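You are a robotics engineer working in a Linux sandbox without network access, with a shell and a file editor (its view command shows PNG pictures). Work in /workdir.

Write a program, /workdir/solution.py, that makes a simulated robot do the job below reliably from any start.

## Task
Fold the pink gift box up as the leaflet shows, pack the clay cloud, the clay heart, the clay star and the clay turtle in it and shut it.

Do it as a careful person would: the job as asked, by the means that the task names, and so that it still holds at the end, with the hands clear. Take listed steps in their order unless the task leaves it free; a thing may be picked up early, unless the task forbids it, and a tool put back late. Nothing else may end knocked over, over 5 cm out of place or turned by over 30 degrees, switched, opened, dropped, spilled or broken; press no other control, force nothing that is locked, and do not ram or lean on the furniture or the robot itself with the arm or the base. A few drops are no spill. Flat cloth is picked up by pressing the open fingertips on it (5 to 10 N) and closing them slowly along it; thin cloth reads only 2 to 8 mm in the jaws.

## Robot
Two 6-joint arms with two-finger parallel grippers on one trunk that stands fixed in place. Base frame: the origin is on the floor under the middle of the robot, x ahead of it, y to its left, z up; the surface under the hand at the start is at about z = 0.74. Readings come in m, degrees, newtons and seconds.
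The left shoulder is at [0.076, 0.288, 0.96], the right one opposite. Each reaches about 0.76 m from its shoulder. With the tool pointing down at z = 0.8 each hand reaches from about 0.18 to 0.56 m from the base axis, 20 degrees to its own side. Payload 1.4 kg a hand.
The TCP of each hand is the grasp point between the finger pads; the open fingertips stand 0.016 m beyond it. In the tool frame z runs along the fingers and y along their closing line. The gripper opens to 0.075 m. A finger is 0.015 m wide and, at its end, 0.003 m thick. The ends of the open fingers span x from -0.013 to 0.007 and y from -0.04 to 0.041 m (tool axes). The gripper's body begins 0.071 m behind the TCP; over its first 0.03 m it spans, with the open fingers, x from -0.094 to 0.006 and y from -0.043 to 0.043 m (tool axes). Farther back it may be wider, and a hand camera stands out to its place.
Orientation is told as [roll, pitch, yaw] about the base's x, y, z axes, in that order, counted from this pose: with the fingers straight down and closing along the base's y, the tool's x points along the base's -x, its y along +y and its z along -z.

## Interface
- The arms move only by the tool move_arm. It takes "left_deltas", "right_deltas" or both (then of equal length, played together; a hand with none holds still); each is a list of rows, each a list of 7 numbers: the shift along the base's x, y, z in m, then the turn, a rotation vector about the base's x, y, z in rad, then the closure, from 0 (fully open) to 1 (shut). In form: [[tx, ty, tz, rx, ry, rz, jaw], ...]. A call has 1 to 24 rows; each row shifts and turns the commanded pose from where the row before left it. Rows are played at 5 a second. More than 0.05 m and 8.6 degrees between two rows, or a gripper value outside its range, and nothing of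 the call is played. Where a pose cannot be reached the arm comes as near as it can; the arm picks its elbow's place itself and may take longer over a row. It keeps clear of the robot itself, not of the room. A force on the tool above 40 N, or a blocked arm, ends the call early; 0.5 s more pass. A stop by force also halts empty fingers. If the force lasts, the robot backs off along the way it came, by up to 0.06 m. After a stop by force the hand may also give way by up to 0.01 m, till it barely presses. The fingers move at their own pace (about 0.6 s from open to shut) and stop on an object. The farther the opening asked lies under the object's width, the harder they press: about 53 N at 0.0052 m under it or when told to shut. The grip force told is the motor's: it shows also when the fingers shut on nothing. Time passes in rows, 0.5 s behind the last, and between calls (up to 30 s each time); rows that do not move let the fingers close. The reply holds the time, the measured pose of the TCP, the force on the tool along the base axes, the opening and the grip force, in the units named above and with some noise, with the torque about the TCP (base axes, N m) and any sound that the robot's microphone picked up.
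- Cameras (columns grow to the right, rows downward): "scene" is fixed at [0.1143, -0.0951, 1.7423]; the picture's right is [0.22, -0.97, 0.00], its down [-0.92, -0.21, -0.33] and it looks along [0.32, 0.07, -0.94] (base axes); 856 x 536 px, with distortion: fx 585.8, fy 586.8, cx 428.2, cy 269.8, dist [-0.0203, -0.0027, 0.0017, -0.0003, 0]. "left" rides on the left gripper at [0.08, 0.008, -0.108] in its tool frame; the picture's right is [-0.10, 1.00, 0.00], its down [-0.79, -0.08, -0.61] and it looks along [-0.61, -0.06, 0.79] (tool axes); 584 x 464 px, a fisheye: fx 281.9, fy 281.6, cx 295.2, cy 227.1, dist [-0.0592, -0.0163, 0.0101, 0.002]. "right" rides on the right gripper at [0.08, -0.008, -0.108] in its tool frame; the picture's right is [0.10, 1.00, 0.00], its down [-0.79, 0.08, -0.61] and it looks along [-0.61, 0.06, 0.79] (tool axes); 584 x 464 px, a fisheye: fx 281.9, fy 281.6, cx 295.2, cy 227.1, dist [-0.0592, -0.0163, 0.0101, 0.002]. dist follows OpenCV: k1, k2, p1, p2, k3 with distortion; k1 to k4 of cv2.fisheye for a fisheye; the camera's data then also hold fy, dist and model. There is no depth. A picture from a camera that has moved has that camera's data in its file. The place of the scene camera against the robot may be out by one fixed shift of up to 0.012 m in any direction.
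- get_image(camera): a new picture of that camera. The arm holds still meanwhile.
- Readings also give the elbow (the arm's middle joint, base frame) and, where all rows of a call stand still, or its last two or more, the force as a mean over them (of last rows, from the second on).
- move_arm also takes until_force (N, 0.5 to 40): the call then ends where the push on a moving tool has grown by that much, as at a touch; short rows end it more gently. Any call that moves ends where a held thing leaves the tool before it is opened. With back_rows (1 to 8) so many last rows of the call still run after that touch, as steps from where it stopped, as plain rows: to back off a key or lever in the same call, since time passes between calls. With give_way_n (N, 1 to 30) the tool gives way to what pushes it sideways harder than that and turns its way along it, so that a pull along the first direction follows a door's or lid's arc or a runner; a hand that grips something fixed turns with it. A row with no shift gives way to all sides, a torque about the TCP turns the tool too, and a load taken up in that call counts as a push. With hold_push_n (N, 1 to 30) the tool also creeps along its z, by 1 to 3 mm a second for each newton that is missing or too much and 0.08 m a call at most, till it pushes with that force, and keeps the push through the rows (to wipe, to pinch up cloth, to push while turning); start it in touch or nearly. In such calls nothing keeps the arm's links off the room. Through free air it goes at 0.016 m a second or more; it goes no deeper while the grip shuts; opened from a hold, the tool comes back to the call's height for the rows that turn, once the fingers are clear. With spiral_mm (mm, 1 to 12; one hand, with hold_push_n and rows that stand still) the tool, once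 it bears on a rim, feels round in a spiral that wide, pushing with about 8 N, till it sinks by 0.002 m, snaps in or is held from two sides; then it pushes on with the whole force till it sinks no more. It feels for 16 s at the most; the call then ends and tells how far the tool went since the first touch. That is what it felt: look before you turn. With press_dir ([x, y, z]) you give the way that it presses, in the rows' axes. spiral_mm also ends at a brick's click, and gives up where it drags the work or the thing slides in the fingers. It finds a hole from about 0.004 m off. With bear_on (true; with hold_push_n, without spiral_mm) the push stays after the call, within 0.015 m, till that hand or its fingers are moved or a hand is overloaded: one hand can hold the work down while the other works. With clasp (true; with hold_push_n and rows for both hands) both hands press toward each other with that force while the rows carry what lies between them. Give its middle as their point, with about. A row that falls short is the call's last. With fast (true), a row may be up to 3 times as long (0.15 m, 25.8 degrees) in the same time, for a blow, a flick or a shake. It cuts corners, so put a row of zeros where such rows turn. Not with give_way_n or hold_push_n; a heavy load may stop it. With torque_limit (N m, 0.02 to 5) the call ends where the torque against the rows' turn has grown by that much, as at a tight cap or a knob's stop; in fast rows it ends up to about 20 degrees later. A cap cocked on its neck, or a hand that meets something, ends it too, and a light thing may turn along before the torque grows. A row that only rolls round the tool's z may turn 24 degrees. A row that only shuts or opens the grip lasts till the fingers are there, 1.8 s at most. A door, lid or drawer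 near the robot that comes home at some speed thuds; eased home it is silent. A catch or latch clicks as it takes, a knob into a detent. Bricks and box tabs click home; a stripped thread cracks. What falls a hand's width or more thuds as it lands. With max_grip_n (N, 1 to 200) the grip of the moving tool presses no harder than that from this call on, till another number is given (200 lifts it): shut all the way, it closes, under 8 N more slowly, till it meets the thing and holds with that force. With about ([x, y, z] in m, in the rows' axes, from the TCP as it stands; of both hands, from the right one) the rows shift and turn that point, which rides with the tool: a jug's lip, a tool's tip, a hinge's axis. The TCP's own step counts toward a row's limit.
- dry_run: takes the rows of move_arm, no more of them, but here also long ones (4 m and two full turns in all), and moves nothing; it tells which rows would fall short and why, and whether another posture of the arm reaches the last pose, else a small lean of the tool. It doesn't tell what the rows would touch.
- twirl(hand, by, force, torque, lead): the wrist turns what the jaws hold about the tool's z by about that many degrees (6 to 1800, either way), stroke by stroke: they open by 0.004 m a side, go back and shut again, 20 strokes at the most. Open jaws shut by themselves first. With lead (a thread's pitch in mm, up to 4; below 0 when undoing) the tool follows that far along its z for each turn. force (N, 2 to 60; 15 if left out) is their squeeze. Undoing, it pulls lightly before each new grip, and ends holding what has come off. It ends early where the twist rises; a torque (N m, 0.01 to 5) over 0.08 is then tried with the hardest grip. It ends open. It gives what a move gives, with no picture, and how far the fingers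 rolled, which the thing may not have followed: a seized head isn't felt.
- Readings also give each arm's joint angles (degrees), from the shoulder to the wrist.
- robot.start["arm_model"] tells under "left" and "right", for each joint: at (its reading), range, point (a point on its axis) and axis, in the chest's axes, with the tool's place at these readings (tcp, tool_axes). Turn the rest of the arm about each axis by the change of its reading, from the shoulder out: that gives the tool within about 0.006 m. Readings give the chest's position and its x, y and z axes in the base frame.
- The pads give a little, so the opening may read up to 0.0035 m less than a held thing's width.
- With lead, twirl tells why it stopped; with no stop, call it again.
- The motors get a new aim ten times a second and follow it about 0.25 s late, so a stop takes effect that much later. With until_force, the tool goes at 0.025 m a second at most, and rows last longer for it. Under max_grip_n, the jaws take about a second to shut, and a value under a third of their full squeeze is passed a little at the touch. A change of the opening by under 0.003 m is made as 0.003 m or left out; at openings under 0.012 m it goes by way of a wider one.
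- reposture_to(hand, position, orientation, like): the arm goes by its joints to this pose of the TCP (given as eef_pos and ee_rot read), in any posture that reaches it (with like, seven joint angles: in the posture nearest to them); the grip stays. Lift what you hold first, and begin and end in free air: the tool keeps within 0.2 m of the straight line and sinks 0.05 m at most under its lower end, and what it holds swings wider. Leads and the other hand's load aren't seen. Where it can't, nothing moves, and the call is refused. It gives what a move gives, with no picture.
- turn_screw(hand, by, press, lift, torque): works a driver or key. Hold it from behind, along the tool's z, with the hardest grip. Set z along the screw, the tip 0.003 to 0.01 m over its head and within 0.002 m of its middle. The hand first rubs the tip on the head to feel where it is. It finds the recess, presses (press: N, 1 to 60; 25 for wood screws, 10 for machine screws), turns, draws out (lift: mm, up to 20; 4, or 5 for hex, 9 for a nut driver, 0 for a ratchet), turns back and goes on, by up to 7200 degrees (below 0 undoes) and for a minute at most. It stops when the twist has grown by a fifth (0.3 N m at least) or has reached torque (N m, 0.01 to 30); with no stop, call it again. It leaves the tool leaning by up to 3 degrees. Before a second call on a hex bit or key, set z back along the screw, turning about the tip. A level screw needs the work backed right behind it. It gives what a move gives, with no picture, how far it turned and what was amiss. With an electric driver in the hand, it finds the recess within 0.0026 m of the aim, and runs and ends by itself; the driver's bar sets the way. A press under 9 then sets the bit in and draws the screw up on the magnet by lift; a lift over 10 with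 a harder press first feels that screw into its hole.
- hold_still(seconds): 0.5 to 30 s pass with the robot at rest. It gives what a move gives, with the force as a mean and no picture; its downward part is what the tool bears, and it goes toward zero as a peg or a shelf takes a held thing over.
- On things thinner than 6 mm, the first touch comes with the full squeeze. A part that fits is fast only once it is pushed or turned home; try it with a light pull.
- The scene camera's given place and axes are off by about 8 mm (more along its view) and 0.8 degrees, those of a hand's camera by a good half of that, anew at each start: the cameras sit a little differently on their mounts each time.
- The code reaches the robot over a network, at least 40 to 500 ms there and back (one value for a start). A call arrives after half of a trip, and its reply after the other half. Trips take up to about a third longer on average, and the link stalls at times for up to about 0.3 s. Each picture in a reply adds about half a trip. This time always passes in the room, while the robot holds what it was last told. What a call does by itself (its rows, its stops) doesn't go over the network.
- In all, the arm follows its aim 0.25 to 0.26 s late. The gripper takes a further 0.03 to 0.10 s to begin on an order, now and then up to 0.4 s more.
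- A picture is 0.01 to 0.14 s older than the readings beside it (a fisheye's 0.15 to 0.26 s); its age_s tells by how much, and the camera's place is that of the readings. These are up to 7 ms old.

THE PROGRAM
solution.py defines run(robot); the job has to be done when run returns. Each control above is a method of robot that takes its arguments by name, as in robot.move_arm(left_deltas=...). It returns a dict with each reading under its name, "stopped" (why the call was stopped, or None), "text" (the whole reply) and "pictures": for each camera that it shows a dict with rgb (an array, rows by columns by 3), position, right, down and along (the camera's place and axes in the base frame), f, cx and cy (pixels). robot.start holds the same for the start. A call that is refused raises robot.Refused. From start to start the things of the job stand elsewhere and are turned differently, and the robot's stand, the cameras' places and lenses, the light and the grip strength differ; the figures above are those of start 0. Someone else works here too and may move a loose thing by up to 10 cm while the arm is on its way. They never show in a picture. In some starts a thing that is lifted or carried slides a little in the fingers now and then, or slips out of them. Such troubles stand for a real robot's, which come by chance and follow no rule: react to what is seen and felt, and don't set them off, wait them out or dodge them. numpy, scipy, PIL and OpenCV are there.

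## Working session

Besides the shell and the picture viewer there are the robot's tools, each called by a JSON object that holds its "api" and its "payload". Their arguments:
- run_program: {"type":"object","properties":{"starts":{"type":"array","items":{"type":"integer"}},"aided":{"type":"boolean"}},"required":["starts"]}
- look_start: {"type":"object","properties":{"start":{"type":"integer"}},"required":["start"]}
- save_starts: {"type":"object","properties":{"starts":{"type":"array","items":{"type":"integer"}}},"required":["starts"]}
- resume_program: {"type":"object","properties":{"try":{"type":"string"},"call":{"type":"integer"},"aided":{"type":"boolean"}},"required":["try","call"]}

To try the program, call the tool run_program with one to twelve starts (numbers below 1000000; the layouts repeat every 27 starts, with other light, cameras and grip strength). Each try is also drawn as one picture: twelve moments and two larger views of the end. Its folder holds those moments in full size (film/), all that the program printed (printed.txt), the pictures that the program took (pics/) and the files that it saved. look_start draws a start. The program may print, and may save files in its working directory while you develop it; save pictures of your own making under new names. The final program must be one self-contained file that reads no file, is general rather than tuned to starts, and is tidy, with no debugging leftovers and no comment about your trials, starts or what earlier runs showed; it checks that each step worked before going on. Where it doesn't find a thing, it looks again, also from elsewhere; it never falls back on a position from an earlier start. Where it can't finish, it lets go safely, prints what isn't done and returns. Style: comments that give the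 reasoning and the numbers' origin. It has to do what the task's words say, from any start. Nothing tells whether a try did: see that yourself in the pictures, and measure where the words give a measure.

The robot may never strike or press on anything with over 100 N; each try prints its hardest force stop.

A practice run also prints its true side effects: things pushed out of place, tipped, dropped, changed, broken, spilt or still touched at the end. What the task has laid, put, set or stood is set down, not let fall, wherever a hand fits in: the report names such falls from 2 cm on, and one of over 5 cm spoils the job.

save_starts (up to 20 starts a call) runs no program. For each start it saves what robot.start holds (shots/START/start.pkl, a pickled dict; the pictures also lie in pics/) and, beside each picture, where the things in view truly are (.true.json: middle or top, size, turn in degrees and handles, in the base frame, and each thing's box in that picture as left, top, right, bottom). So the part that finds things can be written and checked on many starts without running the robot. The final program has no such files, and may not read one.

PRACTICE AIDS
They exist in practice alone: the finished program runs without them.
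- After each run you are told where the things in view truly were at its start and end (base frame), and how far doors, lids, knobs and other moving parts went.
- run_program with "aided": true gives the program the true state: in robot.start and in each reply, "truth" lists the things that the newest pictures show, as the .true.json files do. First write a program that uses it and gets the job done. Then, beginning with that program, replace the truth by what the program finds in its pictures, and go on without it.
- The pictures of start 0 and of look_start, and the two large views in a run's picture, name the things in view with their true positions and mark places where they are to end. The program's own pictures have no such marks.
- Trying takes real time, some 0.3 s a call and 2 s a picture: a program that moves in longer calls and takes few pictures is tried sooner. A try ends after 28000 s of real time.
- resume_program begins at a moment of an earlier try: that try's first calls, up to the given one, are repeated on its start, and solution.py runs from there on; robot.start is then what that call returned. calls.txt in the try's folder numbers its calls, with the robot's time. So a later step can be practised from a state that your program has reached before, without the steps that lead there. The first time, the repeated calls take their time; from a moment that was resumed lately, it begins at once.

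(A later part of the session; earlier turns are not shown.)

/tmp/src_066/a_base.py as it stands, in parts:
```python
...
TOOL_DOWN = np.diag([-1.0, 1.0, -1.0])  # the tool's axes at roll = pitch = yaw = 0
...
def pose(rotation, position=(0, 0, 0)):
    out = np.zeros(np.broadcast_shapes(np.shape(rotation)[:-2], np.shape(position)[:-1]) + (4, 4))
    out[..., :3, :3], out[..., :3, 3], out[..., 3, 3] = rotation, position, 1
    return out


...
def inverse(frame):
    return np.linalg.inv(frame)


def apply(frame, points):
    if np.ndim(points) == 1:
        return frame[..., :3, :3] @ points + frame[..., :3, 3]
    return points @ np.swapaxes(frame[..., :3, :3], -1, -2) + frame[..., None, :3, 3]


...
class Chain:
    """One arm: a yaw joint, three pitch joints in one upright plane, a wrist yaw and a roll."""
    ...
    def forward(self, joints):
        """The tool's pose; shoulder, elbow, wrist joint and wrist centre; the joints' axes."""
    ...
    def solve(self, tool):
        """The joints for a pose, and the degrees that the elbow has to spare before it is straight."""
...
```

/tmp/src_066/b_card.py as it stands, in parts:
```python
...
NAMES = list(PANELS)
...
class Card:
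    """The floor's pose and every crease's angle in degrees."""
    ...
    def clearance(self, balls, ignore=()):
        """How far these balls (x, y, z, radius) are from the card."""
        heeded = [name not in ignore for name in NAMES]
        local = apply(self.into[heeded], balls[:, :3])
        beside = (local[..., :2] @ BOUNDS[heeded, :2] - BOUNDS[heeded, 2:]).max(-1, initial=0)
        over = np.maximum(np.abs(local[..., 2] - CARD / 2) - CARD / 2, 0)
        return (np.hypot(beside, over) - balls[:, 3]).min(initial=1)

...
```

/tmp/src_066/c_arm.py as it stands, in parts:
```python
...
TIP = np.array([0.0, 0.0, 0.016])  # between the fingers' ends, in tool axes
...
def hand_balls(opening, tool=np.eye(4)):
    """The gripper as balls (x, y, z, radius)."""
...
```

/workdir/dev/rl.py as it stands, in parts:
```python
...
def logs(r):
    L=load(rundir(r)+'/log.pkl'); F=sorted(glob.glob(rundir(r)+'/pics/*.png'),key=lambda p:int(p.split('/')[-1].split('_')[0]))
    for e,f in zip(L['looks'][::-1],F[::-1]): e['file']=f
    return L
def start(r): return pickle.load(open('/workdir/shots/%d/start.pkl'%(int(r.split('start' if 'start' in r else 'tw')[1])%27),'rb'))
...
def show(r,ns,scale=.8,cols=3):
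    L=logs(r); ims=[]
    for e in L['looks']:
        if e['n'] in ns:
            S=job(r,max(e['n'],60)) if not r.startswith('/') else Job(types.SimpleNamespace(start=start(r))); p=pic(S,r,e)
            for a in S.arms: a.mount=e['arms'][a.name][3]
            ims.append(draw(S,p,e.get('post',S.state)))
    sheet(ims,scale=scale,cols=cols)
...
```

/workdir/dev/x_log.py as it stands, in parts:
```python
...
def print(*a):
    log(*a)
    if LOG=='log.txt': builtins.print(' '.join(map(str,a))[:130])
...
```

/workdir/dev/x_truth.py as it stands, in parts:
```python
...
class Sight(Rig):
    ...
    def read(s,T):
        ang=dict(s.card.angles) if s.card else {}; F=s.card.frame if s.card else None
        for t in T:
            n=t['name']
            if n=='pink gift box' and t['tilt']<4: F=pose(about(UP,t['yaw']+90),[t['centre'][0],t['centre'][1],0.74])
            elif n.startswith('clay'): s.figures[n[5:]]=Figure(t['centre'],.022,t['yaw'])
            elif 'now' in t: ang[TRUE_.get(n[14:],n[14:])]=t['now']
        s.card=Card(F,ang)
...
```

```bash
cd /workdir && for n in 27 28 29 33 37 41 42 48 51 52; do echo "== $n"; awk '/STEP.*raising the first side/{p=1} /STEP.*folding 4 ears/{p=0} p' runs/066_start$n/log.txt | grep -v "^  figs\|   at \|look.*ok" | cut -c1-150; done
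```

```text
== 27
STEP 200 t=384 raising the first side
   refused by dry run
   refused by dry run
   refused by dry run
   plan left side left [ 0.34 -0.09  1.42] score 0.06 (None, 0.04) 2.7s
   plan right side right [ 0.34 -0.09  1.42] score 0.76 (None, 0.08) 3.1s
   peek 228 dwell [ -9 -28   0] tilt 45 back=15 ls=44 rs=67
   peek 232 clamp [-11  -6  -1] tilt 11 ls=11 rs=37
   plan  right [ 0.36 -0.12  1.46] score 0.92 None 0.3s
   peek 241 dwell [-11  -1  -2] tilt 0 ls=18 rbe=-49 rfe=-49 rs=154
  state [ 0.361 -0.125  1.463] ls=24 rs=90 rfe=-10 rbe=-10
STEP 243 t=488 raising the left side
   plan left side left [ 0.36 -0.12 -8.54] score 0.94 ('right side', 0) 2.6s
   peek 252 clamp [-11  -4  -2] tilt 0 ls=20 rbe=-24 rfe=-24 rs=90
   plan  left [  0.38  -0.07 -38.04] score 0.80 None 0.2s
   peek 264 dwell [-4 -3  0] tilt 0 lbe=-26 lfe=-26 ls=146 rbe=-24 rfe=-24 rs=90
  state [  0.384  -0.068 -38.043] ls=90 lfe=-10 lbe=-10 rs=91 rfe=-11 rbe=-25
== 28
STEP 126 t=270 raising the first side
   plan left side left [  0.33  -0.03 -14.26] score 0.92 (None, 0.08) 3.4s
Trouble in raising the first side: the blank slips off the finger
  state [  0.332  -0.031 -15.021] ls=34 rs=7
STEP 170 t=379 raising the first side
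   plan right side right [ 0.41 -0.13  4.98] score 0.78 (None, 0.04) 8.0s
  state [ 0.398 -0.12  -4.437] ls=34 rs=7
STEP 180 t=405 raising the first side
   plan right side right [ 0.4  -0.12 -4.44] score 0.87 (None, 0.0) 1.7s
   peek 189 clamp [4 1 1] tilt 14 back=4 ls=14 rs=7
   plan  right [ 0.4  -0.14 -4.63] score 0.83 None 0.0s
   peek 198 dwell [ 1 -1  1] tilt 0 ls=26 rbe=-24 rfe=-23 rs=146
  state [ 0.398 -0.141 -4.633] ls=34 rs=90 rfe=-10 rbe=-10
STEP 200 t=465 raising the left side
   plan left side left [ 0.4  -0.14 -4.63] score 1.00 ('right side', 0) 3.0s
   peek 207 clamp [6 8 0] tilt 1 ls=27 rbe=-10 rfe=-10 rs=90
   plan  left [  0.38   0.   -25.4 ] score 0.44 None 0.0s
   peek 219 dwell [9 5 3] tilt 0 lbe=-30 lfe=-30 ls=149 rbe=-10 rfe=-10 rs=86
  state [  0.376   0.004 -25.396] ls=90 lfe=-10 lbe=-10 rs=89 rfe=-11 rbe=-13
== 29
STEP 225 t=438 raising the first side
   plan left side left [  0.33  -0.06 -13.06] score 0.67 (None, 0.04) 3.8s
Trouble in raising the first side: the blank slips off the finger
  state [  0.331  -0.073 -12.748] ls=33 rs=5
STEP 269 t=536 raising the first side
   plan right side right [ 0.39 -0.13 -2.75] score 0.83 (None, 0.0) 9.3s
  state [ 0.382 -0.125 -6.811] ls=33 rs=5
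STEP 280 t=564 raising the first side
   plan right side right [ 0.38 -0.12 -6.81] score 0.88 (None, 0.04) 1.6s
   peek 289 clamp [ -3 -14  -2] tilt 12 back=3 ls=12 rs=5
   plan  right [ 0.38 -0.13 -6.98] score 0.90 None 0.0s
   peek 297 dwell [ -3 -16  -2] tilt 0 ls=24 rbe=-25 rfe=-25 rs=147
  state [ 0.381 -0.126 -6.977] ls=33 rs=90 rfe=-10 rbe=-10
STEP 299 t=616 raising the left side
   plan left side left [ 0.38 -0.13 -6.98] score 1.00 ('right side', 0) 2.5s
   peek 306 clamp [-6 -9 -3] tilt 1 ls=27 rbe=-10 rfe=-10 rs=90
   plan  left [  0.38  -0.08 -37.56] score 0.20 None 0.0s
   peek 318 dwell [-2 -5 -3] tilt 0 lbe=-36 lfe=-36 ls=151 rbe=-10 rfe=-10 rs=87
  state [  0.378  -0.085 -37.562] ls=90 lfe=-10 lbe=-10 rs=88 rfe=-10 rbe=-11
== 33
STEP 173 t=370 raising the first side
   plan right side right [  0.41  -0.14 -10.44] score 0.86 (None, 0.08) 3.6s
   peek 197 dwell [ -4 -25   2] tilt 53 back=22 ls=52 rs=15
   peek 201 clamp [2 1 2] tilt 19 back=7 ls=19
   plan  right [  0.41  -0.16 -10.46] score 0.94 None 0.1s
   peek 210 dwell [2 1 1] tilt 0 back=4 ls=22 rbe=-28 rfe=-28 rs=148
  state [  0.412  -0.161 -10.456] ls=24 rs=90 rfe=-10 rbe=-10
STEP 212 t=479 raising the left side
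   plan left side left [  0.41  -0.16 -10.46] score 1.00 ('right side', 0) 2.2s
   look 217 l fair 107/17 x5 [3 3 1] tilt 2 
   peek 219 clamp [3 3 1] tilt 1 back=4 ls=23 rbe=-12 rfe=-12 rs=90
   plan  left [  0.39  -0.09 -40.85] score 0.84 None 0.1s
   peek 231 dwell [ 7 13  0] tilt 0 back=4 lbe=-13 lfe=-13 ls=141 rbe=-12 rfe=-12 rs=87
   !! 232 {'stopped': 'stopped in row 2 (left hand): the held thing left the tool; the commanded pose is now the measured one'}
  state [  0.394  -0.087 -40.85 ] back=3 ls=90 lfe=-10 lbe=-10 rs=90 rfe=-10 rbe=-12
== 37
STEP 130 t=240 raising the first side
   plan right side right [ 0.39 -0.11 -4.58] score 0.86 (None, 0.08) 2.6s
   peek 154 dwell [ -7 -25   1] tilt 51 back=21 ls=51 lw=5 rs=16
   peek 158 clamp [-5  1  1] tilt 18 back=6 ls=18 rs=5
   plan  right [ 0.39 -0.13 -4.66] score 0.94 None 0.1s
   peek 167 dwell [-4 -1  1] tilt 0 back=3 ls=21 rbe=-28 rfe=-28 rs=148
  state [ 0.389 -0.126 -4.662] ls=24 rs=90 rfe=-10 rbe=-10
STEP 169 t=336 raising the left side
   plan left side left [ 0.39 -0.13 -4.66] score 1.00 ('right side', 0) 2.5s
   peek 176 clamp [-5  4  1] tilt 1 back=3 ls=21 rbe=-12 rfe=-11 rs=90
   plan  left [  0.39  -0.07 -35.43] score 0.84 None 0.1s
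   peek 188 dwell [-2  9  0] tilt 0 back=3 lbe=-20 lfe=-20 ls=145 rbe=-12 rfe=-11 rs=87
  state [  0.389  -0.067 -35.428] ls=90 lfe=-10 lbe=-10 rs=90 rfe=-10 rbe=-12
== 41
STEP 251 t=453 raising the first side
   plan left side left [  0.38  -0.01 -26.67] score 0.78 (None, 0.08) 10.6s
   plan right side right [ 0.4  -0.05 -6.67] score 0.73 (None, 0.08) 5.8s
  state [  0.365  -0.006 -41.422] 
STEP 262 t=477 raising the first side
   plan left side left [  0.37  -0.01 -41.42] score 0.67 (None, 0.08) 3.0s
Trouble in raising the first side: the blank slips off the finger
  state [  0.36  -0.   -37.89] ls=36 rs=7
STEP 306 t=569 raising the first side
   plan right side right [ 0.44 -0.08 -7.89] score 0.77 (None, 0.04) 8.5s
  state [  0.426  -0.069 -27.014] ls=37 rs=8
STEP 316 t=591 raising the first side
   plan right side right [  0.43  -0.07 -27.01] score 0.51 (None, 0.04) 1.2s
   peek 325 clamp [-7 13  3] tilt 19 back=6 ls=19 rs=9
   plan  right [ 0.4  -0.11  2.95] score 0.82 None 0.1s
   peek 334 dwell [ 1 15  3] tilt 0 ls=29 rbe=-28 rfe=-28 rs=148
  state [ 0.404 -0.107  2.949] ls=37 rs=90 rfe=-10 rbe=-10
STEP 336 t=644 raising the left side
   peek 348 clamp [-11  21   2] tilt 0 ls=29 rbe=-12 rs=87
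   plan  left [  0.33  -0.   -27.78] score -0.57 None 0.1s
   peek 355 dwell [-10  16   4] tilt 0 lbe=-27 lfe=-27 ls=148 rbe=-12 rfe=-12 rs=87
  state [  0.332  -0.005 -27.776] ls=90 lfe=-10 lbe=-10 rs=89 rfe=-10 rbe=-13
== 42
STEP 143 t=298 raising the first side
   plan right side right [ 0.39 -0.07 10.71] score 0.92 (None, 0.08) 5.9s
   peek 167 dwell [  7 -24   1] tilt 52 back=22 ls=52 rs=21
   peek 171 clamp [2 1 1] tilt 19 back=7 ls=19 rs=9
   plan  right [ 0.41 -0.07 10.75] score 0.94 None 0.2s
   peek 180 dwell [ 8  1 -1] tilt 0 back=3 ls=22 rbe=-28 rfe=-28 rs=148
  state [ 0.412 -0.072 10.747] ls=24 rs=90 rfe=-10 rbe=-10
STEP 182 t=410 raising the left side
   plan left side left [ 0.41 -0.07 10.75] score 1.00 ('right side', 0) 3.0s
   peek 189 clamp [3 5 1] tilt 0 back=4 ls=22 rbe=-11 rfe=-11 rs=90
   plan  left [  0.39  -0.05 -29.3 ] score 0.88 None 0.1s
   peek 201 dwell [8 7 2] tilt 0 back=3 lbe=-28 lfe=-28 ls=148 rbe=-11 rfe=-11 rs=88
  state [  0.389  -0.053 -29.3  ] back=3 ls=90 lfe=-10 lbe=-10 rs=89 rfe=-10 rbe=-12
== 48
STEP 161 t=305 raising the first side
   plan right side right [ 0.35 -0.14  4.69] score 0.92 (None, 0.08) 2.3s
   peek 185 dwell [ -6 -35  -1] tilt 49 back=19 ls=48 rs=52
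   peek 189 clamp [ -9 -12  -1] tilt 18 back=6 ls=18 rs=28
   plan  right [ 0.35 -0.14  4.75] score 1.00 None 0.0s
   peek 197 dwell [ -4 -17  -3] tilt 0 ls=20 rbe=-21 rfe=-20 rs=146
  state [ 0.351 -0.14   4.753] ls=24 rs=90 rfe=-10 rbe=-10
STEP 199 t=402 raising the left side
   plan left side left [ 0.35 -0.14 -5.25] score 0.94 ('right side', 0) 1.8s
   peek 207 clamp [-8 -9 -3] tilt 2 ls=21 rbe=-8 rfe=-7 rs=88
   plan  left [  0.38  -0.04 -26.17] score 0.48 None 0.0s
   peek 219 dwell [  1 -11  -1] tilt 0 lbe=-37 lfe=-37 ls=151 rbe=-8 rfe=-7 rs=86
  state [  0.385  -0.041 -26.172] ls=90 lfe=-10 lbe=-10 rs=89 rfe=-10 rbe=-10
== 51
STEP 181 t=400 raising the first side
   plan left side left [  0.41  -0.02 -26.62] score 0.84 (None, 0.08) 18.0s
   plan right side right [ 0.45 -0.08 -6.62] score 0.82 (None, 0.08) 6.1s
  state [  0.425  -0.032 -34.579] 
STEP 192 t=430 raising the first side
   plan left side left [  0.42  -0.03 -34.58] score 0.42 (None, 0.08) 4.9s
   refused by dry run
   refused by dry run
   plan right side right [  0.42  -0.03 -34.58] score -0.13 (None, 0.04) 3.4s
   peek 219 dwell [17 28  0] tilt 47 back=18 front=8 lfe=-5 ls=65 rs=47
   peek 223 clamp [ 4 11  0] tilt 17 back=5 front=3 ls=37 rs=17
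   plan  left [  0.42  -0.03 -34.6 ] score 1.00 None 0.2s
   peek 231 dwell [ 3 15  2] tilt 0 lbe=-29 lfe=-28 ls=149 rs=19
  state [  0.425  -0.03  -34.604] ls=90 lfe=-10 lbe=-10 rs=24
STEP 233 t=548 raising the right side
   plan right side right [  0.44  -0.03 -24.6 ] score 0.93 ('left side', 0) 3.6s
   peek 242 clamp [-1 10  1] tilt 0 lbe=-13 lfe=-13 ls=90 rs=21
   plan  right [ 0.42 -0.11  5.33] score 0.84 None 0.0s
   peek 254 dwell [0 1 1] tilt 0 lbe=-13 lfe=-13 ls=88 rbe=-25 rfe=-25 rs=147
  state [ 0.422 -0.11   5.33 ] ls=90 lfe=-10 lbe=-13 rs=90 rfe=-10 rbe=-10
== 52
STEP 158 t=357 raising the first side
   plan right side right [ 0.33 -0.07  9.15] score 0.86 (None, 0.08) 5.4s
Trouble in raising the first side: the blank slips off the finger
   look 194 s fair 184/28 x55 [-2  5  1] rs=32-43
  state [ 0.328 -0.069  9.963] ls=4 rs=32
STEP 202 t=472 raising the first side
   plan left side left [ 0.37 -0.05 -0.04] score 0.87 (None, 0.0) 9.3s
  state [ 0.356 -0.054  9.546] ls=4 rs=32
STEP 212 t=498 raising the first side
   plan left side left [ 0.36 -0.05 -0.45] score 0.90 (None, 0.0) 13.4s
  state [ 0.356 -0.054  9.252] ls=4 rs=32
STEP 222 t=518 raising the first side
   plan left side left [  0.36  -0.03 -10.75] score 0.87 (None, 0.0) 8.7s
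  state [ 0.355 -0.043  7.151] ls=5 rs=32
STEP 232 t=538 raising the first side
   plan left side left [ 0.35 -0.04  7.15] score -0.09 (None, 0.0) 2.0s
   peek 242 clamp [-3  7  1] tilt 15 back=4 ls=5 rs=15
   plan  left [  0.37  -0.   -22.69] score 0.81 None 0.1s
   peek 252 dwell [-2  8  0] tilt 0 lbe=-28 lfe=-28 ls=148 rs=24
  state [  0.375  -0.003 -22.693] ls=90 lfe=-10 lbe=-10 rs=32
STEP 254 t=604 raising the right side
   plan right side right [  0.41  -0.   -12.69] score 0.92 ('left side', 0) 3.2s
   peek 262 clamp [-8  0  1] tilt 1 lbe=-12 lfe=-12 ls=90 rs=26
   plan  right [ 0.41 -0.08  7.37] score 0.88 None 0.2s
   peek 274 dwell [-5 -2  2] tilt 0 lbe=-12 lfe=-12 ls=87 rbe=-25 rfe=-25 rs=147
  state [ 0.409 -0.084  7.375] ls=88 lfe=-10 lbe=-13 rs=90 rfe=-10 rbe=-10
```

```bash
cd /workdir && awk '/STEP.*folding 4 ears/{p=1} p' runs/066_start33/log.txt | grep -v "^  figs\|   at \|grasp\|then" | cut -c1-170 | awk '/STEP.*shutting/{n++} n<2' 
```

```text
STEP 234 t=532 folding 4 ears
   plan left front ear left [ 0.37 -0.17 -0.85] score 0.14 ('right side', 0.15) 7.8s
   plan left back ear left [ 0.33 -0.17  9.15] score -0.03 ('right side', 0.15) 7.0s
   plan right front ear left [   0.39   -0.09 -130.85] score 0.65 ('left side', 0.15) 11.8s
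   plan right back ear right [  0.39  -0.09 -40.85] score 0.67 ('left side', 0.15) 11.8s
   rebase 242 left [-6. -4. -9.] [-1.6  1.7 -1.7]
   look 244 l ok 101/8 [4 7 1] lfe=-1-8
   peek 246 clamp [4 7 1] tilt 0 back=4 ls=84 rbe=-12 rfe=-12 rs=87
   look 251 r ok 93/3 [1 8 1] lfe=-1-8
   peek 256 clamp [1 8 1] tilt 0 back=4 ls=86 rbe=-12 rs=87
   peek 261 dwell [3 8 2] tilt 1 ls=91 rbe=151 rfe=-12 rs=90
   look 267 r ok 201/9 [3 4 1] lfe=-1-8
  state [  0.388  -0.095 -42.36 ] ls=87 lfe=-9 lbe=-4 rs=86 rfe=-13 rbe=91
STEP 267 t=598 folding 3 ears
   plan left front ear left [ 0.39 -0.15 -2.36] score 0.20 ('right side', 0.15) 11.7s
   plan left back ear left [ 0.31 -0.15 -2.36] score 0.37 ('right side', 0.15) 7.8s
   plan right front ear left [   0.39   -0.07 -132.36] score 0.65 ('left side', 0.15) 7.6s
   look 277 l ok 120/2 [4 4 0] lfe=-1-7
   peek 279 clamp [4 4 0] tilt 0 ls=84 rbe=90 rfe=-12 rs=88
   look 289 r ok 114/1 [1 2 1] 
   peek 291 clamp [1 2 1] tilt 0 ls=84 rbe=90 rs=85
   look 296 l ok 75/1 [0 4 1] 
   peek 298 clamp [0 4 1] tilt 0 ls=84 rbe=90 rfe=-12 rs=85
   peek 303 dwell [0 4 1] tilt 0 ls=86 rbe=90 rfe=141 rs=87
   look 309 l ok 147/3 [5 6 1] 
  state [   0.4     -0.076 -131.572] ls=84 lfe=-5 rs=85 rfe=85 rbe=88
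STEP 309 t=690 folding 2 ears
   plan left front ear right [  0.46  -0.06 158.43] score 0.67 ('right side', 0.15) 7.9s
   plan left back ear right [  0.44  -0.04 138.43] score 0.46 ('right side', 0.15) 10.4s
   look 320 l ok 98/6 [0 7 2] 
   peek 322 clamp [0 7 2] tilt 0 ls=84 rbe=90 rfe=84 rs=87
   look 327 r ok 78/0 [0 8 1] 
   peek 331 clamp [0 8 1] tilt 0 ls=84 rbe=90 rfe=84 rs=86
   peek 336 dwell [2 9 1] tilt 0 lfe=142 ls=85 rbe=90 rfe=84 rs=85
   look 342 r ok 196/2 [4 5 0] 
  state [  0.461  -0.062 157.394] ls=83 lfe=85 rs=86 rfe=84 rbe=89
STEP 342 t=763 folding 1 ears
   plan left back ear right [  0.44  -0.06 137.39] score 0.74 ('right side', 0) 11.5s
   look 350 r ok 106/2 [3 8 1] 
   peek 354 clamp [3 8 1] tilt 0 lfe=84 ls=84 rbe=90 rfe=84 rs=85
   peek 359 dwell [6 8 2] tilt 0 back=3 lbe=150 lfe=84 ls=83 rbe=90 rfe=84 rs=85
   look 365 r ok 222/7 [3 6 0] 
  state [  0.443  -0.058 137.493] ls=82 lfe=85 lbe=91 rs=86 rfe=83 rbe=89
STEP 365 t=816 raising the front
   plan front right [  0.48  -0.06 107.49] score 0.56 ('right side', 0) 7.1s
   look 372 r ok 82/6 [2 6 1] 
   peek 376 clamp [ 6 -4 -2] tilt 16 back=6 lbe=89 lfe=84 ls=83 rbe=89 rfe=84 rs=75
   peek 380 dwell [-4  2  1] tilt 0 back=6 front=76 lbe=89 lfe=87 ls=82 rbe=89 rfe=88 rs=86
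   look 386 r fair 112/18 x5 [0 4 1] 
  state [  0.485  -0.055 108.79 ] front=38 back=5 ls=83 lfe=85 lbe=89 rs=85 rfe=83 rbe=89
STEP 386 t=865 rolling the front over
   plan  right [ 0.43 -0.04 88.79] score 0.46 (None, 0.04) 41.9s
   look 395 l ok 186/3 [1 6 1] 
   look 399 r ok 121/4 [1 6 1] 
MID 429
   !! 436 {'heard': 'click, click'}
   look 447 l ok 159/17 [3 6 1] lbe=75+14
  state [ 0.42  -0.03  88.849] front=90 rim=90 inner=90 back=5 ls=90 lfe=90 lbe=89 rs=90 rfe=90 rbe=87
STEP 447 t=981 raising the back
   plan flap left [ 0.44 -0.11 98.85] score 0.73 ('front', 0.15) 3.2s
   look 452 r ok 148/16 [3 6 1] lbe=75+14
   peek 454 clamp [3 6 1] tilt 0 back=6 front=89 inner=93 lbe=75 lfe=90 ls=89 rbe=89 rfe=90 rs=90 rim=86
   look 460 l ok 100/1 [4 6 2] lbe=75+14
   peek 463 clamp [ 3 12  2] tilt 15 front=90 inner=94 lfe=90 ls=89 rfe=90 rs=89 rim=87
   peek 468 dwell [3 4 2] tilt 3 flap=-6 front=90 inner=93 lfe=90 ls=89 lid=74 rfe=90 rs=89 rim=88
   look 474 l fair 65/16 x7 [2 9 0] lid=30-32 lbe=82+7
  state [ 0.44  -0.11  99.078] front=90 rim=90 inner=90 back=33 ls=90 lfe=90 lbe=89 rs=90 rfe=90 rbe=88
STEP 474 t=1041 bending the left wing
   plan left wing right [   0.48   -0.09 -140.92] score 0.35 ('front', 0.15) 15.3s
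   look 482 r ok 75/7 [1 7 2] back=7+25 lbe=82+8
   peek 484 clamp [1 7 2] tilt 0 back=7 front=90 inner=93 lbe=82 lfe=90 ls=89 rbe=89 rfe=90 rs=89 rim=86
   look 494 l fair 102/21 x7 [3 5 1] lbe=82+7
   peek 497 clamp [3 5 1] tilt 0 front=90 inner=93 lbe=82 lfe=90 ls=89 rbe=89 rfe=90 rs=90 rim=86
   look 502 r ok 107/1 [1 4 0] lbe=82+7
   peek 505 clamp [1 4 0] tilt 0 front=90 inner=94 lfe=90 ls=89 lid=31 rfe=90 rs=90 rim=86
   peek 510 dwell [2 3 1] tilt 1 flap=-7 front=90 inner=94 lfe=90 ls=89 lw=156 lid=36 rfe=90 rs=90 rim=87
   look 516 r ok 147/11 [3 5 2] lid=26-24
  state [   0.484   -0.091 -141.309] front=90 rim=90 inner=90 back=27 ls=90 lfe=90 lbe=88 lw=96 rs=90 rfe=90 rbe=87
STEP 516 t=1134 bending the right wing
   plan right wing left [  0.52  -0.09 148.69] score 0.31 ('front', 0.15) 9.4s
   look 524 r ok 106/15 [1 7 1] back=7+20
   peek 526 clamp [1 7 1] tilt 0 back=7 front=90 inner=94 lbe=82 lfe=90 ls=89 lw=93 rbe=89 rs=90 rim=86
   look 534 r ok 148/5 [4 5 2] back=6+14
   peek 536 clamp [4 5 2] tilt 0 back=6 front=90 inner=94 lbe=82 lfe=90 ls=90 rbe=89 rfe=90 rs=90 rim=86
   look 541 l ok 128/10 x4 [-1  8  1] 
   peek 544 clamp [-1  8  1] tilt 0 front=90 inner=94 lfe=90 ls=90 lid=28 rfe=90 rs=90 rim=86
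   peek 549 dwell [-1  7  1] tilt 1 flap=-8 front=90 inner=94 lfe=90 ls=90 lw=93 lid=34 rfe=90 rw=156 rim=86
   look 555 l ok 150/13 [3 5 0] 
  state [  0.535  -0.099 148.276] front=90 rim=90 inner=90 back=11 lid=23 ls=90 lfe=90 lbe=81 lw=92 rs=90 rfe=90 rbe=89 rw=95
STEP 555 t=1217 bending the flap
   plan flap left [ 0.41 -0.1  58.28] score 0.62 ('front', 0.15) 14.1s
   look 565 r ok 187/5 [2 5 1] rim=85+5
   peek 567 clamp [2 5 1] tilt 0 back=6 front=90 inner=94 lbe=82 lfe=90 ls=90 rbe=89 rfe=90 rs=90 rim=85
   look 572 l ok 95/5 [4 7 1] inner=95-5
   peek 574 clamp [4 7 1] tilt 0 front=90 inner=95 lfe=90 ls=90 lw=93 lid=28 rfe=90 rs=90 rim=86
   peek 579 dwell [-1  2  1] tilt 2 flap=124 front=90 inner=95 lfe=90 ls=90 lw=93 lid=40 rfe=90 rw=93 rim=86
   look 585 l ok 142/15 [3 5 1] inner=95-5
  state [ 0.423 -0.099 58.643] front=90 rim=90 inner=90 back=5 lid=29 flap=75 ls=90 lfe=90 lbe=83 lw=91 rs=90 rfe=90 rbe=89 rw=91
STEP 585 t=1282 packing the cloud
   plan  left [ 0.38 -0.06 58.64] score 0.88 None 0.2s
   look 594 l ok 0/0 [ 1 12  1] rim=85+5
   look 608 l fair 140/22 x5 [3 5 0] rim=85+5
  state [ 0.385 -0.066 58.42 ] front=90 rim=90 inner=90 back=4 lid=29 flap=75 ls=90 lfe=90 lbe=82 lw=92 rs=90 rfe=90 rbe=89 rw=91
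STEP 608 t=1337 packing the turtle
   look 611 l ok 54/0 [2 4 1] rim=85+5
   look 622 l ok 123/14 [2 3 1] rim=85+5
  state [ 0.383 -0.067 58.257] front=90 rim=90 inner=90 back=4 lid=31 flap=72 ls=90 lfe=90 lbe=82 lw=92 rs=90 rfe=90 rbe=89 rw=91
STEP 622 t=1374 packing the star
   look 625 l ok 80/10 [2 4 1] rim=85+5
   !! 631 {'stopped': 'stopped in row 3 (left hand): the held thing left the tool; the commanded pose is now the measured one'}
Trouble in packing the star: stopped in row 3 (left hand): the held thing left the tool; the commanded pose is now the measured one
   look 638 s ok 194/0 [3 4 1] rim=85+5
   look 646 rls ok 540/34 [3 4 1] rim=85+5
  state [ 0.384 -0.066 58.355] front=90 rim=90 inner=90 back=4 lid=30 flap=73 ls=90 lfe=90 lbe=81 lw=92 rs=90 rfe=90 rbe=89 rw=93
STEP 646 t=1423 packing the star
   look 649 l fair 58/14 x5 [3 4 1] rim=85+5
   !! 655 {'stopped': 'stopped in row 3 (left hand): the held thing left the tool; the commanded pose is now the measured one'}
Trouble in packing the star: stopped in row 3 (left hand): the held thing left the tool; the commanded pose is now the measured one
   look 662 s ok 189/1 [3 4 1] rim=85+5
   look 670 rls ok 540/32 [3 4 1] rim=85+5
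  state [ 0.384 -0.066 58.35 ] front=90 rim=90 inner=90 back=4 lid=30 flap=73 ls=90 lfe=90 lbe=81 lw=91 rs=90 rfe=90 rbe=89 rw=93
STEP 670 t=1471 packing the star
   look 673 l ok 13/0 [3 4 1] rim=85+5
   look 689 l fair 106/29 x5 [1 5 0] rim=85+5
  state [ 0.382 -0.063 57.495] front=90 rim=90 inner=90 back=5 lid=30 flap=73 ls=90 lfe=90 lbe=82 lw=92 rs=90 rfe=90 rbe=87 rw=93
STEP 689 t=1512 packing the heart
   look 693 l ok 76/2 [1 4 1] rim=85+5
   !! 702 {'left hand out of reach, approached as far as the arm can': "row 1 (row 1: the arm can't take that pose from this posture; short by 0.0 m and 3.0 degrees)"}
   look 705 l fair 70/14 x5 [-2 -4  1] rim=85+5
  state [ 0.38  -0.073 58.221] front=90 rim=90 inner=90 back=4 lid=30 flap=74 ls=90 lfe=90 lbe=81 lw=91 rs=90 rfe=90 rbe=86 rw=94
STEP 705 t=1555 shutting the lid
   plan  left [ 0.4  -0.07 58.22] score 0.23 ('front', 0.15) 4.4s
   rebase 707 left [ 5.  2. -1.] [ 3.3 -1.2 -0.3]
   look 710 r ok 119/13 [-2  1  1] rim=85+5
   peek 712 clamp [-2  1  1] tilt 0 back=5 front=90 inner=94 lbe=82 lfe=90 ls=90 rbe=89 rfe=90 rs=90 rim=85
   peek 716 move [0 4 1] tilt 0 back=6 front=90 inner=95 lbe=82 lfe=90 ls=90 rbe=89 rfe=90 rs=90 rim=85
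   look 719 l ok 167/7 [2 3 1] inner=95-5
   peek 722 move [4 5 0] tilt 0 flap=73 front=90 inner=95 lfe=90 ls=90 lw=104 lid=83 rs=90 rw=102 rim=86
   peek 724 move [4 5 0] tilt 0 flap=73 front=90 inner=95 lfe=90 ls=90 lw=104 lid=83 rs=90 rw=102 rim=86
   peek 726 move [4 5 0] tilt 0 flap=73 front=90 inner=95 lfe=90 ls=90 lw=105 lid=84 rs=90 rw=103 rim=86
   peek 728 move [4 5 0] tilt 0 flap=73 front=90 inner=95 lfe=90 ls=90 lw=105 lid=84 rs=90 rw=103 rim=86
   peek 734 move [13 15 -1] tilt 0 back=35 flap=73 lbe=123 ls=90 lw=105 lid=84 rbe=127 rs=90 rw=103 rim=85
   peek 736 move [23 30 -2] tilt 0 back=38 flap=78 lbe=137 ls=90 lw=105 lid=85 rbe=140 rs=90 rw=104 rim=85
   peek 738 move [24 31 -2] tilt 0 back=40 flap=82 lbe=143 ls=90 lw=109 lid=88 rbe=149 rs=90 rw=106 rim=85
   peek 740 move [25 32 -2] tilt 0 back=36 flap=82 inner=94 lbe=146 ls=90 lw=117 lid=100 rbe=158 rw=107 rim=85
   peek 742 move [26 32 -2] tilt 0 flap=81 front=90 inner=94 lbe=147 lfe=90 ls=90 lw=124 lid=109 rw=106 rim=85
   peek 744 move [26 32 -2] tilt 0 flap=82 front=90 inner=94 lbe=147 lfe=90 ls=90 lw=136 lid=116 rw=105 rim=85
   peek 746 move [26 32 -2] tilt 0 flap=86 front=90 inner=94 lbe=147 lfe=90 ls=90 lw=149 lid=121 rw=103 rim=85
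   peek 748 move [26 33 -2] tilt 0 flap=86 front=90 inner=94 lbe=147 lfe=90 ls=90 lw=149 lid=121 rw=103 rim=85
   peek 750 move [26 33 -2] tilt 0 flap=73 front=90 inner=94 lbe=147 lfe=90 ls=89 lw=150 lid=122 rw=102 rim=85
   peek 752 move [26 33 -2] tilt 0 flap=73 front=90 inner=94 lbe=148 lfe=90 ls=89 lw=150 lid=121 rs=89 rim=85
   peek 754 dwell [25 33 -2] tilt 0 flap=73 front=90 inner=94 lbe=150 lfe=90 ls=89 lw=151 lid=120 rs=89 rim=85
   look 757 s ok 198/1 x60 [4 4 1] rim=85+5 rbe=104-16
   look 765 rls ok 554/18 x15 [4 4 1] rim=85+5 rbe=104-17 lbe=90-7
  state [ 0.376 -0.101 62.145] front=90 rim=90 inner=90 back=12 lid=57 flap=69 ls=90 lfe=90 lbe=83 lw=90 rs=90 rfe=90 rbe=87 rw=93
```

```bash
cd /workdir && python - <<'E'
exec(open('/workdir/dev/rl.py').read())
r='066_start33'
L=logs(r)
for m in L['moves']:
    if 392<=m['n']<=447:
        R=m['r']; out=[]
        for h in ('left','right'):
            ch=Chain(start(r)['arm_model'][h],np.array(start(r)['chest position']))
            T,F,pt,op,off=m['aim'][h]; tool=pose(Rotation.from_euler('xyz',R[h+'_ee_rot'],degrees=True).as_matrix()@TOOL_DOWN,R[h+'_eef_pos']); tool=ch.forward(ch.solve(tool)[0]+off)[0]
            B=inverse(m['card'][0]); out+=[(apply(B@tool,TIP)*1e3).round(),(apply(B@T,TIP)*1e3).round(),(B[:3,:3]@F).round()]
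            if h=='left':
                c=Card(np.eye(4),m['card'][1]); out+=['clr %.0f'%(1e3*c.clearance(hand_balls(0,B@tool),[n for n in NAMES if 'back ear' not in n])),(B@tool)[:3,0].round(1),(B@tool)[:3,2].round(1)]
        print(m['n'],m['by'][-1],*out)
show(r,[395,399,447,452],.9,2)
E
```

```text
392 open_and_leave [ 57. -77.  56.] [ 55. -77.  61.] [0. 0. 0.] clr 12 [ 0.7  0.1 -0.7] [-0.7  0.1 -0.7] [-291.  168.  212.] [-288.  169.  210.] [0. 0. 0.]
393 travel [43. 26. 32.] [44. 29. 29.] [0. 0. 0.] clr 21 [-0.   1.  -0.2] [-0.1 -0.2 -1. ] [-291.  168.  212.] [-288.  169.  210.] [0. 0. 0.]
394 wait [43. 26. 32.] [44. 29. 29.] [0. 0. 0.] clr 21 [-0.   1.  -0.2] [-0.1 -0.2 -1. ] [-291.  168.  212.] [-288.  169.  210.] [0. 0. 0.]
396 press [45. 28. -0.] [40. 25.  5.] [  0.   0. -20.] clr 5 [-0.   1.  -0.1] [-0.1 -0.1 -1. ] [-293.  162.  212.] [-291.  163.  210.] [0. 0. 0.]
397 travel [46. 29. -1.] [40. 25.  5.] [  0.   0. -20.] clr 5 [-0.   1.  -0.1] [-0.1 -0.1 -1. ] [-202.  -22.   35.] [-201.  -20.   36.] [0. 0. 0.]
398 wait [46. 29. -1.] [40. 25.  5.] [  0.   0. -20.] clr 5 [-0.   1.  -0.1] [-0.1 -0.1 -1. ] [-202.  -22.   35.] [-201.  -20.   36.] [0. 0. 0.]
400 loosely [46. 29. -1.] [40. 25.  5.] [  0.   0. -20.] clr 5 [-0.   1.  -0.1] [-0.1 -0.1 -1. ] [-163.  -18.   32.] [-161.  -20.   36.] [0. 0. 0.]
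401 loosely [46. 29. -1.] [40. 25.  5.] [  0.   0. -20.] clr 5 [-0.   1.  -0.1] [-0.1 -0.1 -1. ] [-161.  -18.   33.] [-161.  -20.   36.] [ 0. -0.  1.]
402 loosely [46. 29. -1.] [40. 25.  5.] [  0.   0. -20.] clr 5 [-0.   1.  -0.1] [-0.1 -0.1 -1. ] [-160.  -19.   35.] [-161.  -20.   36.] [-0. -0.  1.]
403 loosely [46. 29. -1.] [40. 25.  5.] [  0.   0. -20.] clr 5 [-0.   1.  -0.1] [-0.1 -0.1 -1. ] [-150.  -23.   51.] [-151.  -20.   53.] [-0. -0.  1.]
404 loosely [46. 29. -1.] [40. 25.  5.] [  0.   0. -20.] clr 5 [-0.   1.  -0.1] [-0.1 -0.1 -1. ] [-150.  -23.   53.] [-151.  -20.   53.] [-0.  0.  2.]
405 loosely [46. 29. -1.] [40. 25.  5.] [  0.   0. -20.] clr 5 [-0.   1.  -0.1] [-0.1 -0.1 -1. ] [-151.  -23.   54.] [-151.  -20.   53.] [-0.  0.  2.]
406 loosely [46. 29. -1.] [40. 25.  5.] [  0.   0. -20.] clr 5 [-0.   1.  -0.1] [-0.1 -0.1 -1. ] [-141.  -19.   65.] [-138.  -20.   66.] [-0.  1.  1.]
407 loosely [46. 29. -1.] [40. 25.  5.] [  0.   0. -20.] clr 5 [-0.   1.  -0.1] [-0.1 -0.1 -1. ] [-139.  -19.   66.] [-138.  -20.   66.] [0. 0. 1.]
408 loosely [46. 29. -1.] [40. 25.  5.] [  0.   0. -20.] clr 5 [-0.   1.  -0.1] [-0.1 -0.1 -1. ] [-123.  -19.   74.] [-120.  -20.   77.] [0. 0. 1.]
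409 loosely [46. 29. -1.] [40. 25.  5.] [  0.   0. -20.] clr 5 [-0.   1.  -0.1] [-0.1 -0.1 -1. ] [-121.  -19.   77.] [-120.  -20.   77.] [0. 0. 2.]
410 loosely [46. 29. -1.] [40. 25.  5.] [  0.   0. -20.] clr 5 [-0.   1.  -0.1] [-0.1 -0.1 -1. ] [-103.  -18.   81.] [-102.  -20.   82.] [0. 0. 2.]
411 loosely [46. 29. -1.] [40. 25.  5.] [  0.   0. -20.] clr 5 [-0.   1.  -0.1] [-0.1 -0.1 -1. ] [-102.  -19.   82.] [-102.  -20.   82.] [0. 0. 2.]
412 loosely [46. 29. -1.] [40. 25.  5.] [  0.   0. -20.] clr 5 [-0.   1.  -0.1] [-0.1 -0.1 -1. ] [-96. -19.  80.] [-94. -20.  74.] [0. 0. 2.]
413 loosely [46. 29. -1.] [40. 25.  5.] [  0.   0. -20.] clr 5 [-0.   1.  -0.1] [-0.1 -0.1 -1. ] [-95. -19.  79.] [-94. -20.  74.] [ 2. -0.  0.]
414 loosely [46. 29. -1.] [40. 25.  5.] [  0.   0. -20.] clr 5 [-0.   1.  -0.1] [-0.1 -0.1 -1. ] [-93. -19.  78.] [-94. -20.  74.] [ 2. -0. -1.]
415 loosely [46. 29. -0.] [40. 25.  5.] [  0.   0. -20.] clr 5 [-0.   1.  -0.1] [-0.1 -0.1 -1. ] [-84. -19.  67.] [-89. -20.  62.] [ 3. -0. -2.]
416 loosely [46. 29. -0.] [40. 25.  5.] [  0.   0. -20.] clr 5 [-0.   1.  -0.1] [-0.1 -0.1 -1. ] [-84. -20.  66.] [-89. -20.  62.] [ 2. -1. -3.]
417 loosely [46. 29. -0.] [40. 25.  5.] [  0.   0. -20.] clr 5 [-0.   1.  -0.1] [-0.1 -0.1 -1. ] [-84. -20.  66.] [-89. -20.  62.] [ 2. -1. -3.]
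418 loosely [46. 29. -0.] [40. 25.  5.] [  0.   0. -20.] clr 5 [-0.   1.  -0.1] [-0.1 -0.1 -1. ] [-80. -21.  55.] [-88. -20.  50.] [ 1. -1. -4.]
419 loosely [46. 29. -0.] [40. 25.  5.] [  0.   0. -20.] clr 5 [-0.   1.  -0.1] [-0.1 -0.1 -1. ] [-85. -22.  53.] [-88. -20.  50.] [ 0. -1. -4.]
420 loosely [46. 29. -0.] [40. 25.  5.] [  0.   0. -20.] clr 5 [-0.   1.  -0.1] [-0.1 -0.1 -1. ] [-85. -22.  51.] [-88. -20.  50.] [ 0. -1. -5.]
421 loosely [46. 29. -0.] [40. 25.  5.] [  0.   0. -20.] clr 5 [-0.   1.  -0.1] [-0.1 -0.1 -1. ] [-83. -22.  46.] [-86. -20.  43.] [-0. -1. -5.]
422 loosely [46. 29. -0.] [40. 25.  5.] [  0.   0. -20.] clr 5 [-0.   1.  -0.1] [-0.1 -0.1 -1. ] [-85. -21.  43.] [-86. -20.  43.] [-1. -0. -5.]
423 loosely [46. 29. -0.] [40. 25.  5.] [  0.   0. -20.] clr 5 [-0.   1.  -0.1] [-0.1 -0.1 -1. ] [-80. -21.  39.] [-79. -20.  39.] [-1. -0. -5.]
424 loosely [46. 28. -0.] [40. 25.  5.] [  0.   0. -20.] clr 5 [-0.   1.  -0.1] [-0.1 -0.1 -1. ] [-71. -21.  40.] [-69. -20.  36.] [-1. -0. -5.]
425 loosely [46. 28. -0.] [40. 25.  5.] [  0.   0. -20.] clr 5 [-0.   1.  -0.1] [-0.1 -0.1 -1. ] [-71. -21.  39.] [-69. -20.  36.] [ 0. -1. -6.]
426 loosely [46. 28. -0.] [40. 25.  5.] [  0.   0. -20.] clr 5 [-0.   1.  -0.1] [-0.1 -0.1 -1. ] [-71. -21.  40.] [-69. -20.  36.] [ 1. -1. -7.]
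427 loosely [46. 29. -0.] [40. 25.  5.] [  0.   0. -20.] clr 5 [-0.   1.  -0.1] [-0.1 -0.1 -1. ] [-67. -20.  24.] [-69. -20.  29.] [ 2. -1. -9.]
428 loosely [46. 29. -0.] [40. 25.  5.] [  0.   0. -20.] clr 5 [-0.   1.  -0.1] [-0.1 -0.1 -1. ] [-68. -21.  25.] [-69. -20.  29.] [ 1. -0. -7.]
429 loosely [46. 29. -0.] [40. 25.  5.] [  0.   0. -20.] clr 5 [-0.   1.  -0.1] [-0.1 -0.1 -1. ] [-69. -21.  25.] [-69. -20.  29.] [ 1. -0. -6.]
430 loosely [46. 29. -0.] [40. 25.  5.] [  0.   0. -20.] clr 5 [-0.   1.  -0.1] [-0.1 -0.1 -1. ] [-67. -19.   6.] [-70. -20.   6.] [0. 0. 0.]
431 loosely [46. 28. -0.] [40. 25.  5.] [  0.   0. -20.] clr 5 [-0.   1.  -0.1] [-0.1 -0.1 -1. ] [-75. -20.   6.] [-70. -20.   6.] [0. 0. 0.]
432 loosely [46. 28. -0.] [40. 25.  5.] [  0.   0. -20.] clr 5 [-0.   1.  -0.1] [-0.1 -0.1 -1. ] [-78. -21.   6.] [-78. -20.   6.] [0. 0. 0.]
433 loosely [46. 28. -0.] [40. 25.  5.] [  0.   0. -20.] clr 5 [-0.   1.  -0.1] [-0.1 -0.1 -1. ] [-78. -21.   5.] [-78. -20.   6.] [0. 0. 0.]
434 loosely [46. 28. -0.] [40. 25.  5.] [  0.   0. -20.] clr 5 [-0.   1.  -0.1] [-0.1 -0.1 -1. ] [-78. -19.  14.] [-78. -20.  18.] [0. 0. 0.]
435 loosely [46. 28. -0.] [40. 25.  5.] [  0.   0. -20.] clr 5 [-0.   1.  -0.1] [-0.1 -0.1 -1. ] [-78. -19.  14.] [-78. -20.  18.] [0. 0. 0.]
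436 loosely [46. 28. -0.] [40. 25.  5.] [  0.   0. -20.] clr 5 [-0.   1.  -0.1] [-0.1 -0.1 -1. ] [-78. -20.   3.] [-78. -20.   4.] [ 0.  0. -5.]
437 loosely [46. 28. -0.] [40. 25.  5.] [  0.   0. -20.] clr 5 [-0.   1.  -0.1] [-0.1 -0.1 -1. ] [-79. -20.   5.] [-78. -20.   5.] [0. 0. 0.]
438 lock [46. 28. -0.] [40. 25.  5.] [  0.   0. -20.] clr 6 [-0.   1.  -0.1] [-0.1 -0.1 -1. ] [-76. -20.  68.] [-76. -20.  69.] [0. 0. 0.]
439 jaws [46. 28. -0.] [40. 25.  5.] [  0.   0. -20.] clr 6 [-0.   1.  -0.1] [-0.1 -0.1 -1. ] [-76. -21.  71.] [-76. -20.  69.] [0. 0. 0.]
440 settle [46. 28. -0.] [40. 25.  5.] [  0.   0. -20.] clr 6 [-0.   1.  -0.1] [-0.1 -0.1 -1. ] [-76. -21.  69.] [-76. -20.  69.] [0. 0. 0.]
441 lock [46. 28. -0.] [40. 25.  5.] [  0.   0. -20.] clr 6 [-0.   1.  -0.1] [-0.1 -0.1 -1. ] [-77. -21.  52.] [-76. -20.  53.] [  0.   0. -22.]
442 lift_off [46. 29. -0.] [40. 25.  5.] [  0.   0. -20.] clr 6 [-0.   1.  -0.1] [-0.1 -0.1 -1. ] [-77. -20.  76.] [-76. -20.  78.] [0. 0. 0.]
443 lift_off [45. 29. 27.] [44. 28. 29.] [0. 0. 0.] clr 17 [-0.   1.  -0.1] [-0.1 -0.1 -1. ] [-76. -21.  76.] [-76. -20.  78.] [0. 0. 0.]
444 travel [45. 29. 27.] [44. 28. 29.] [0. 0. 0.] clr 17 [-0.   1.  -0.1] [-0.1 -0.1 -1. ] [-291.  161.  209.] [-291.  163.  210.] [0. 0. 0.]
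445 travel [53. 36. 83.] [52. 37. 88.] [0. 0. 0.] clr 38 [-0.   1.  -0.1] [-0.1 -0.1 -1. ] [-291.  162.  208.] [-291.  163.  210.] [0. 0. 0.]
446 wait [53. 36. 84.] [52. 37. 88.] [0. 0. 0.] clr 38 [-0.   1.  -0.1] [-0.1 -0.1 -1. ] [-291.  162.  208.] [-291.  163.  210.] [0. 0. 0.]
```

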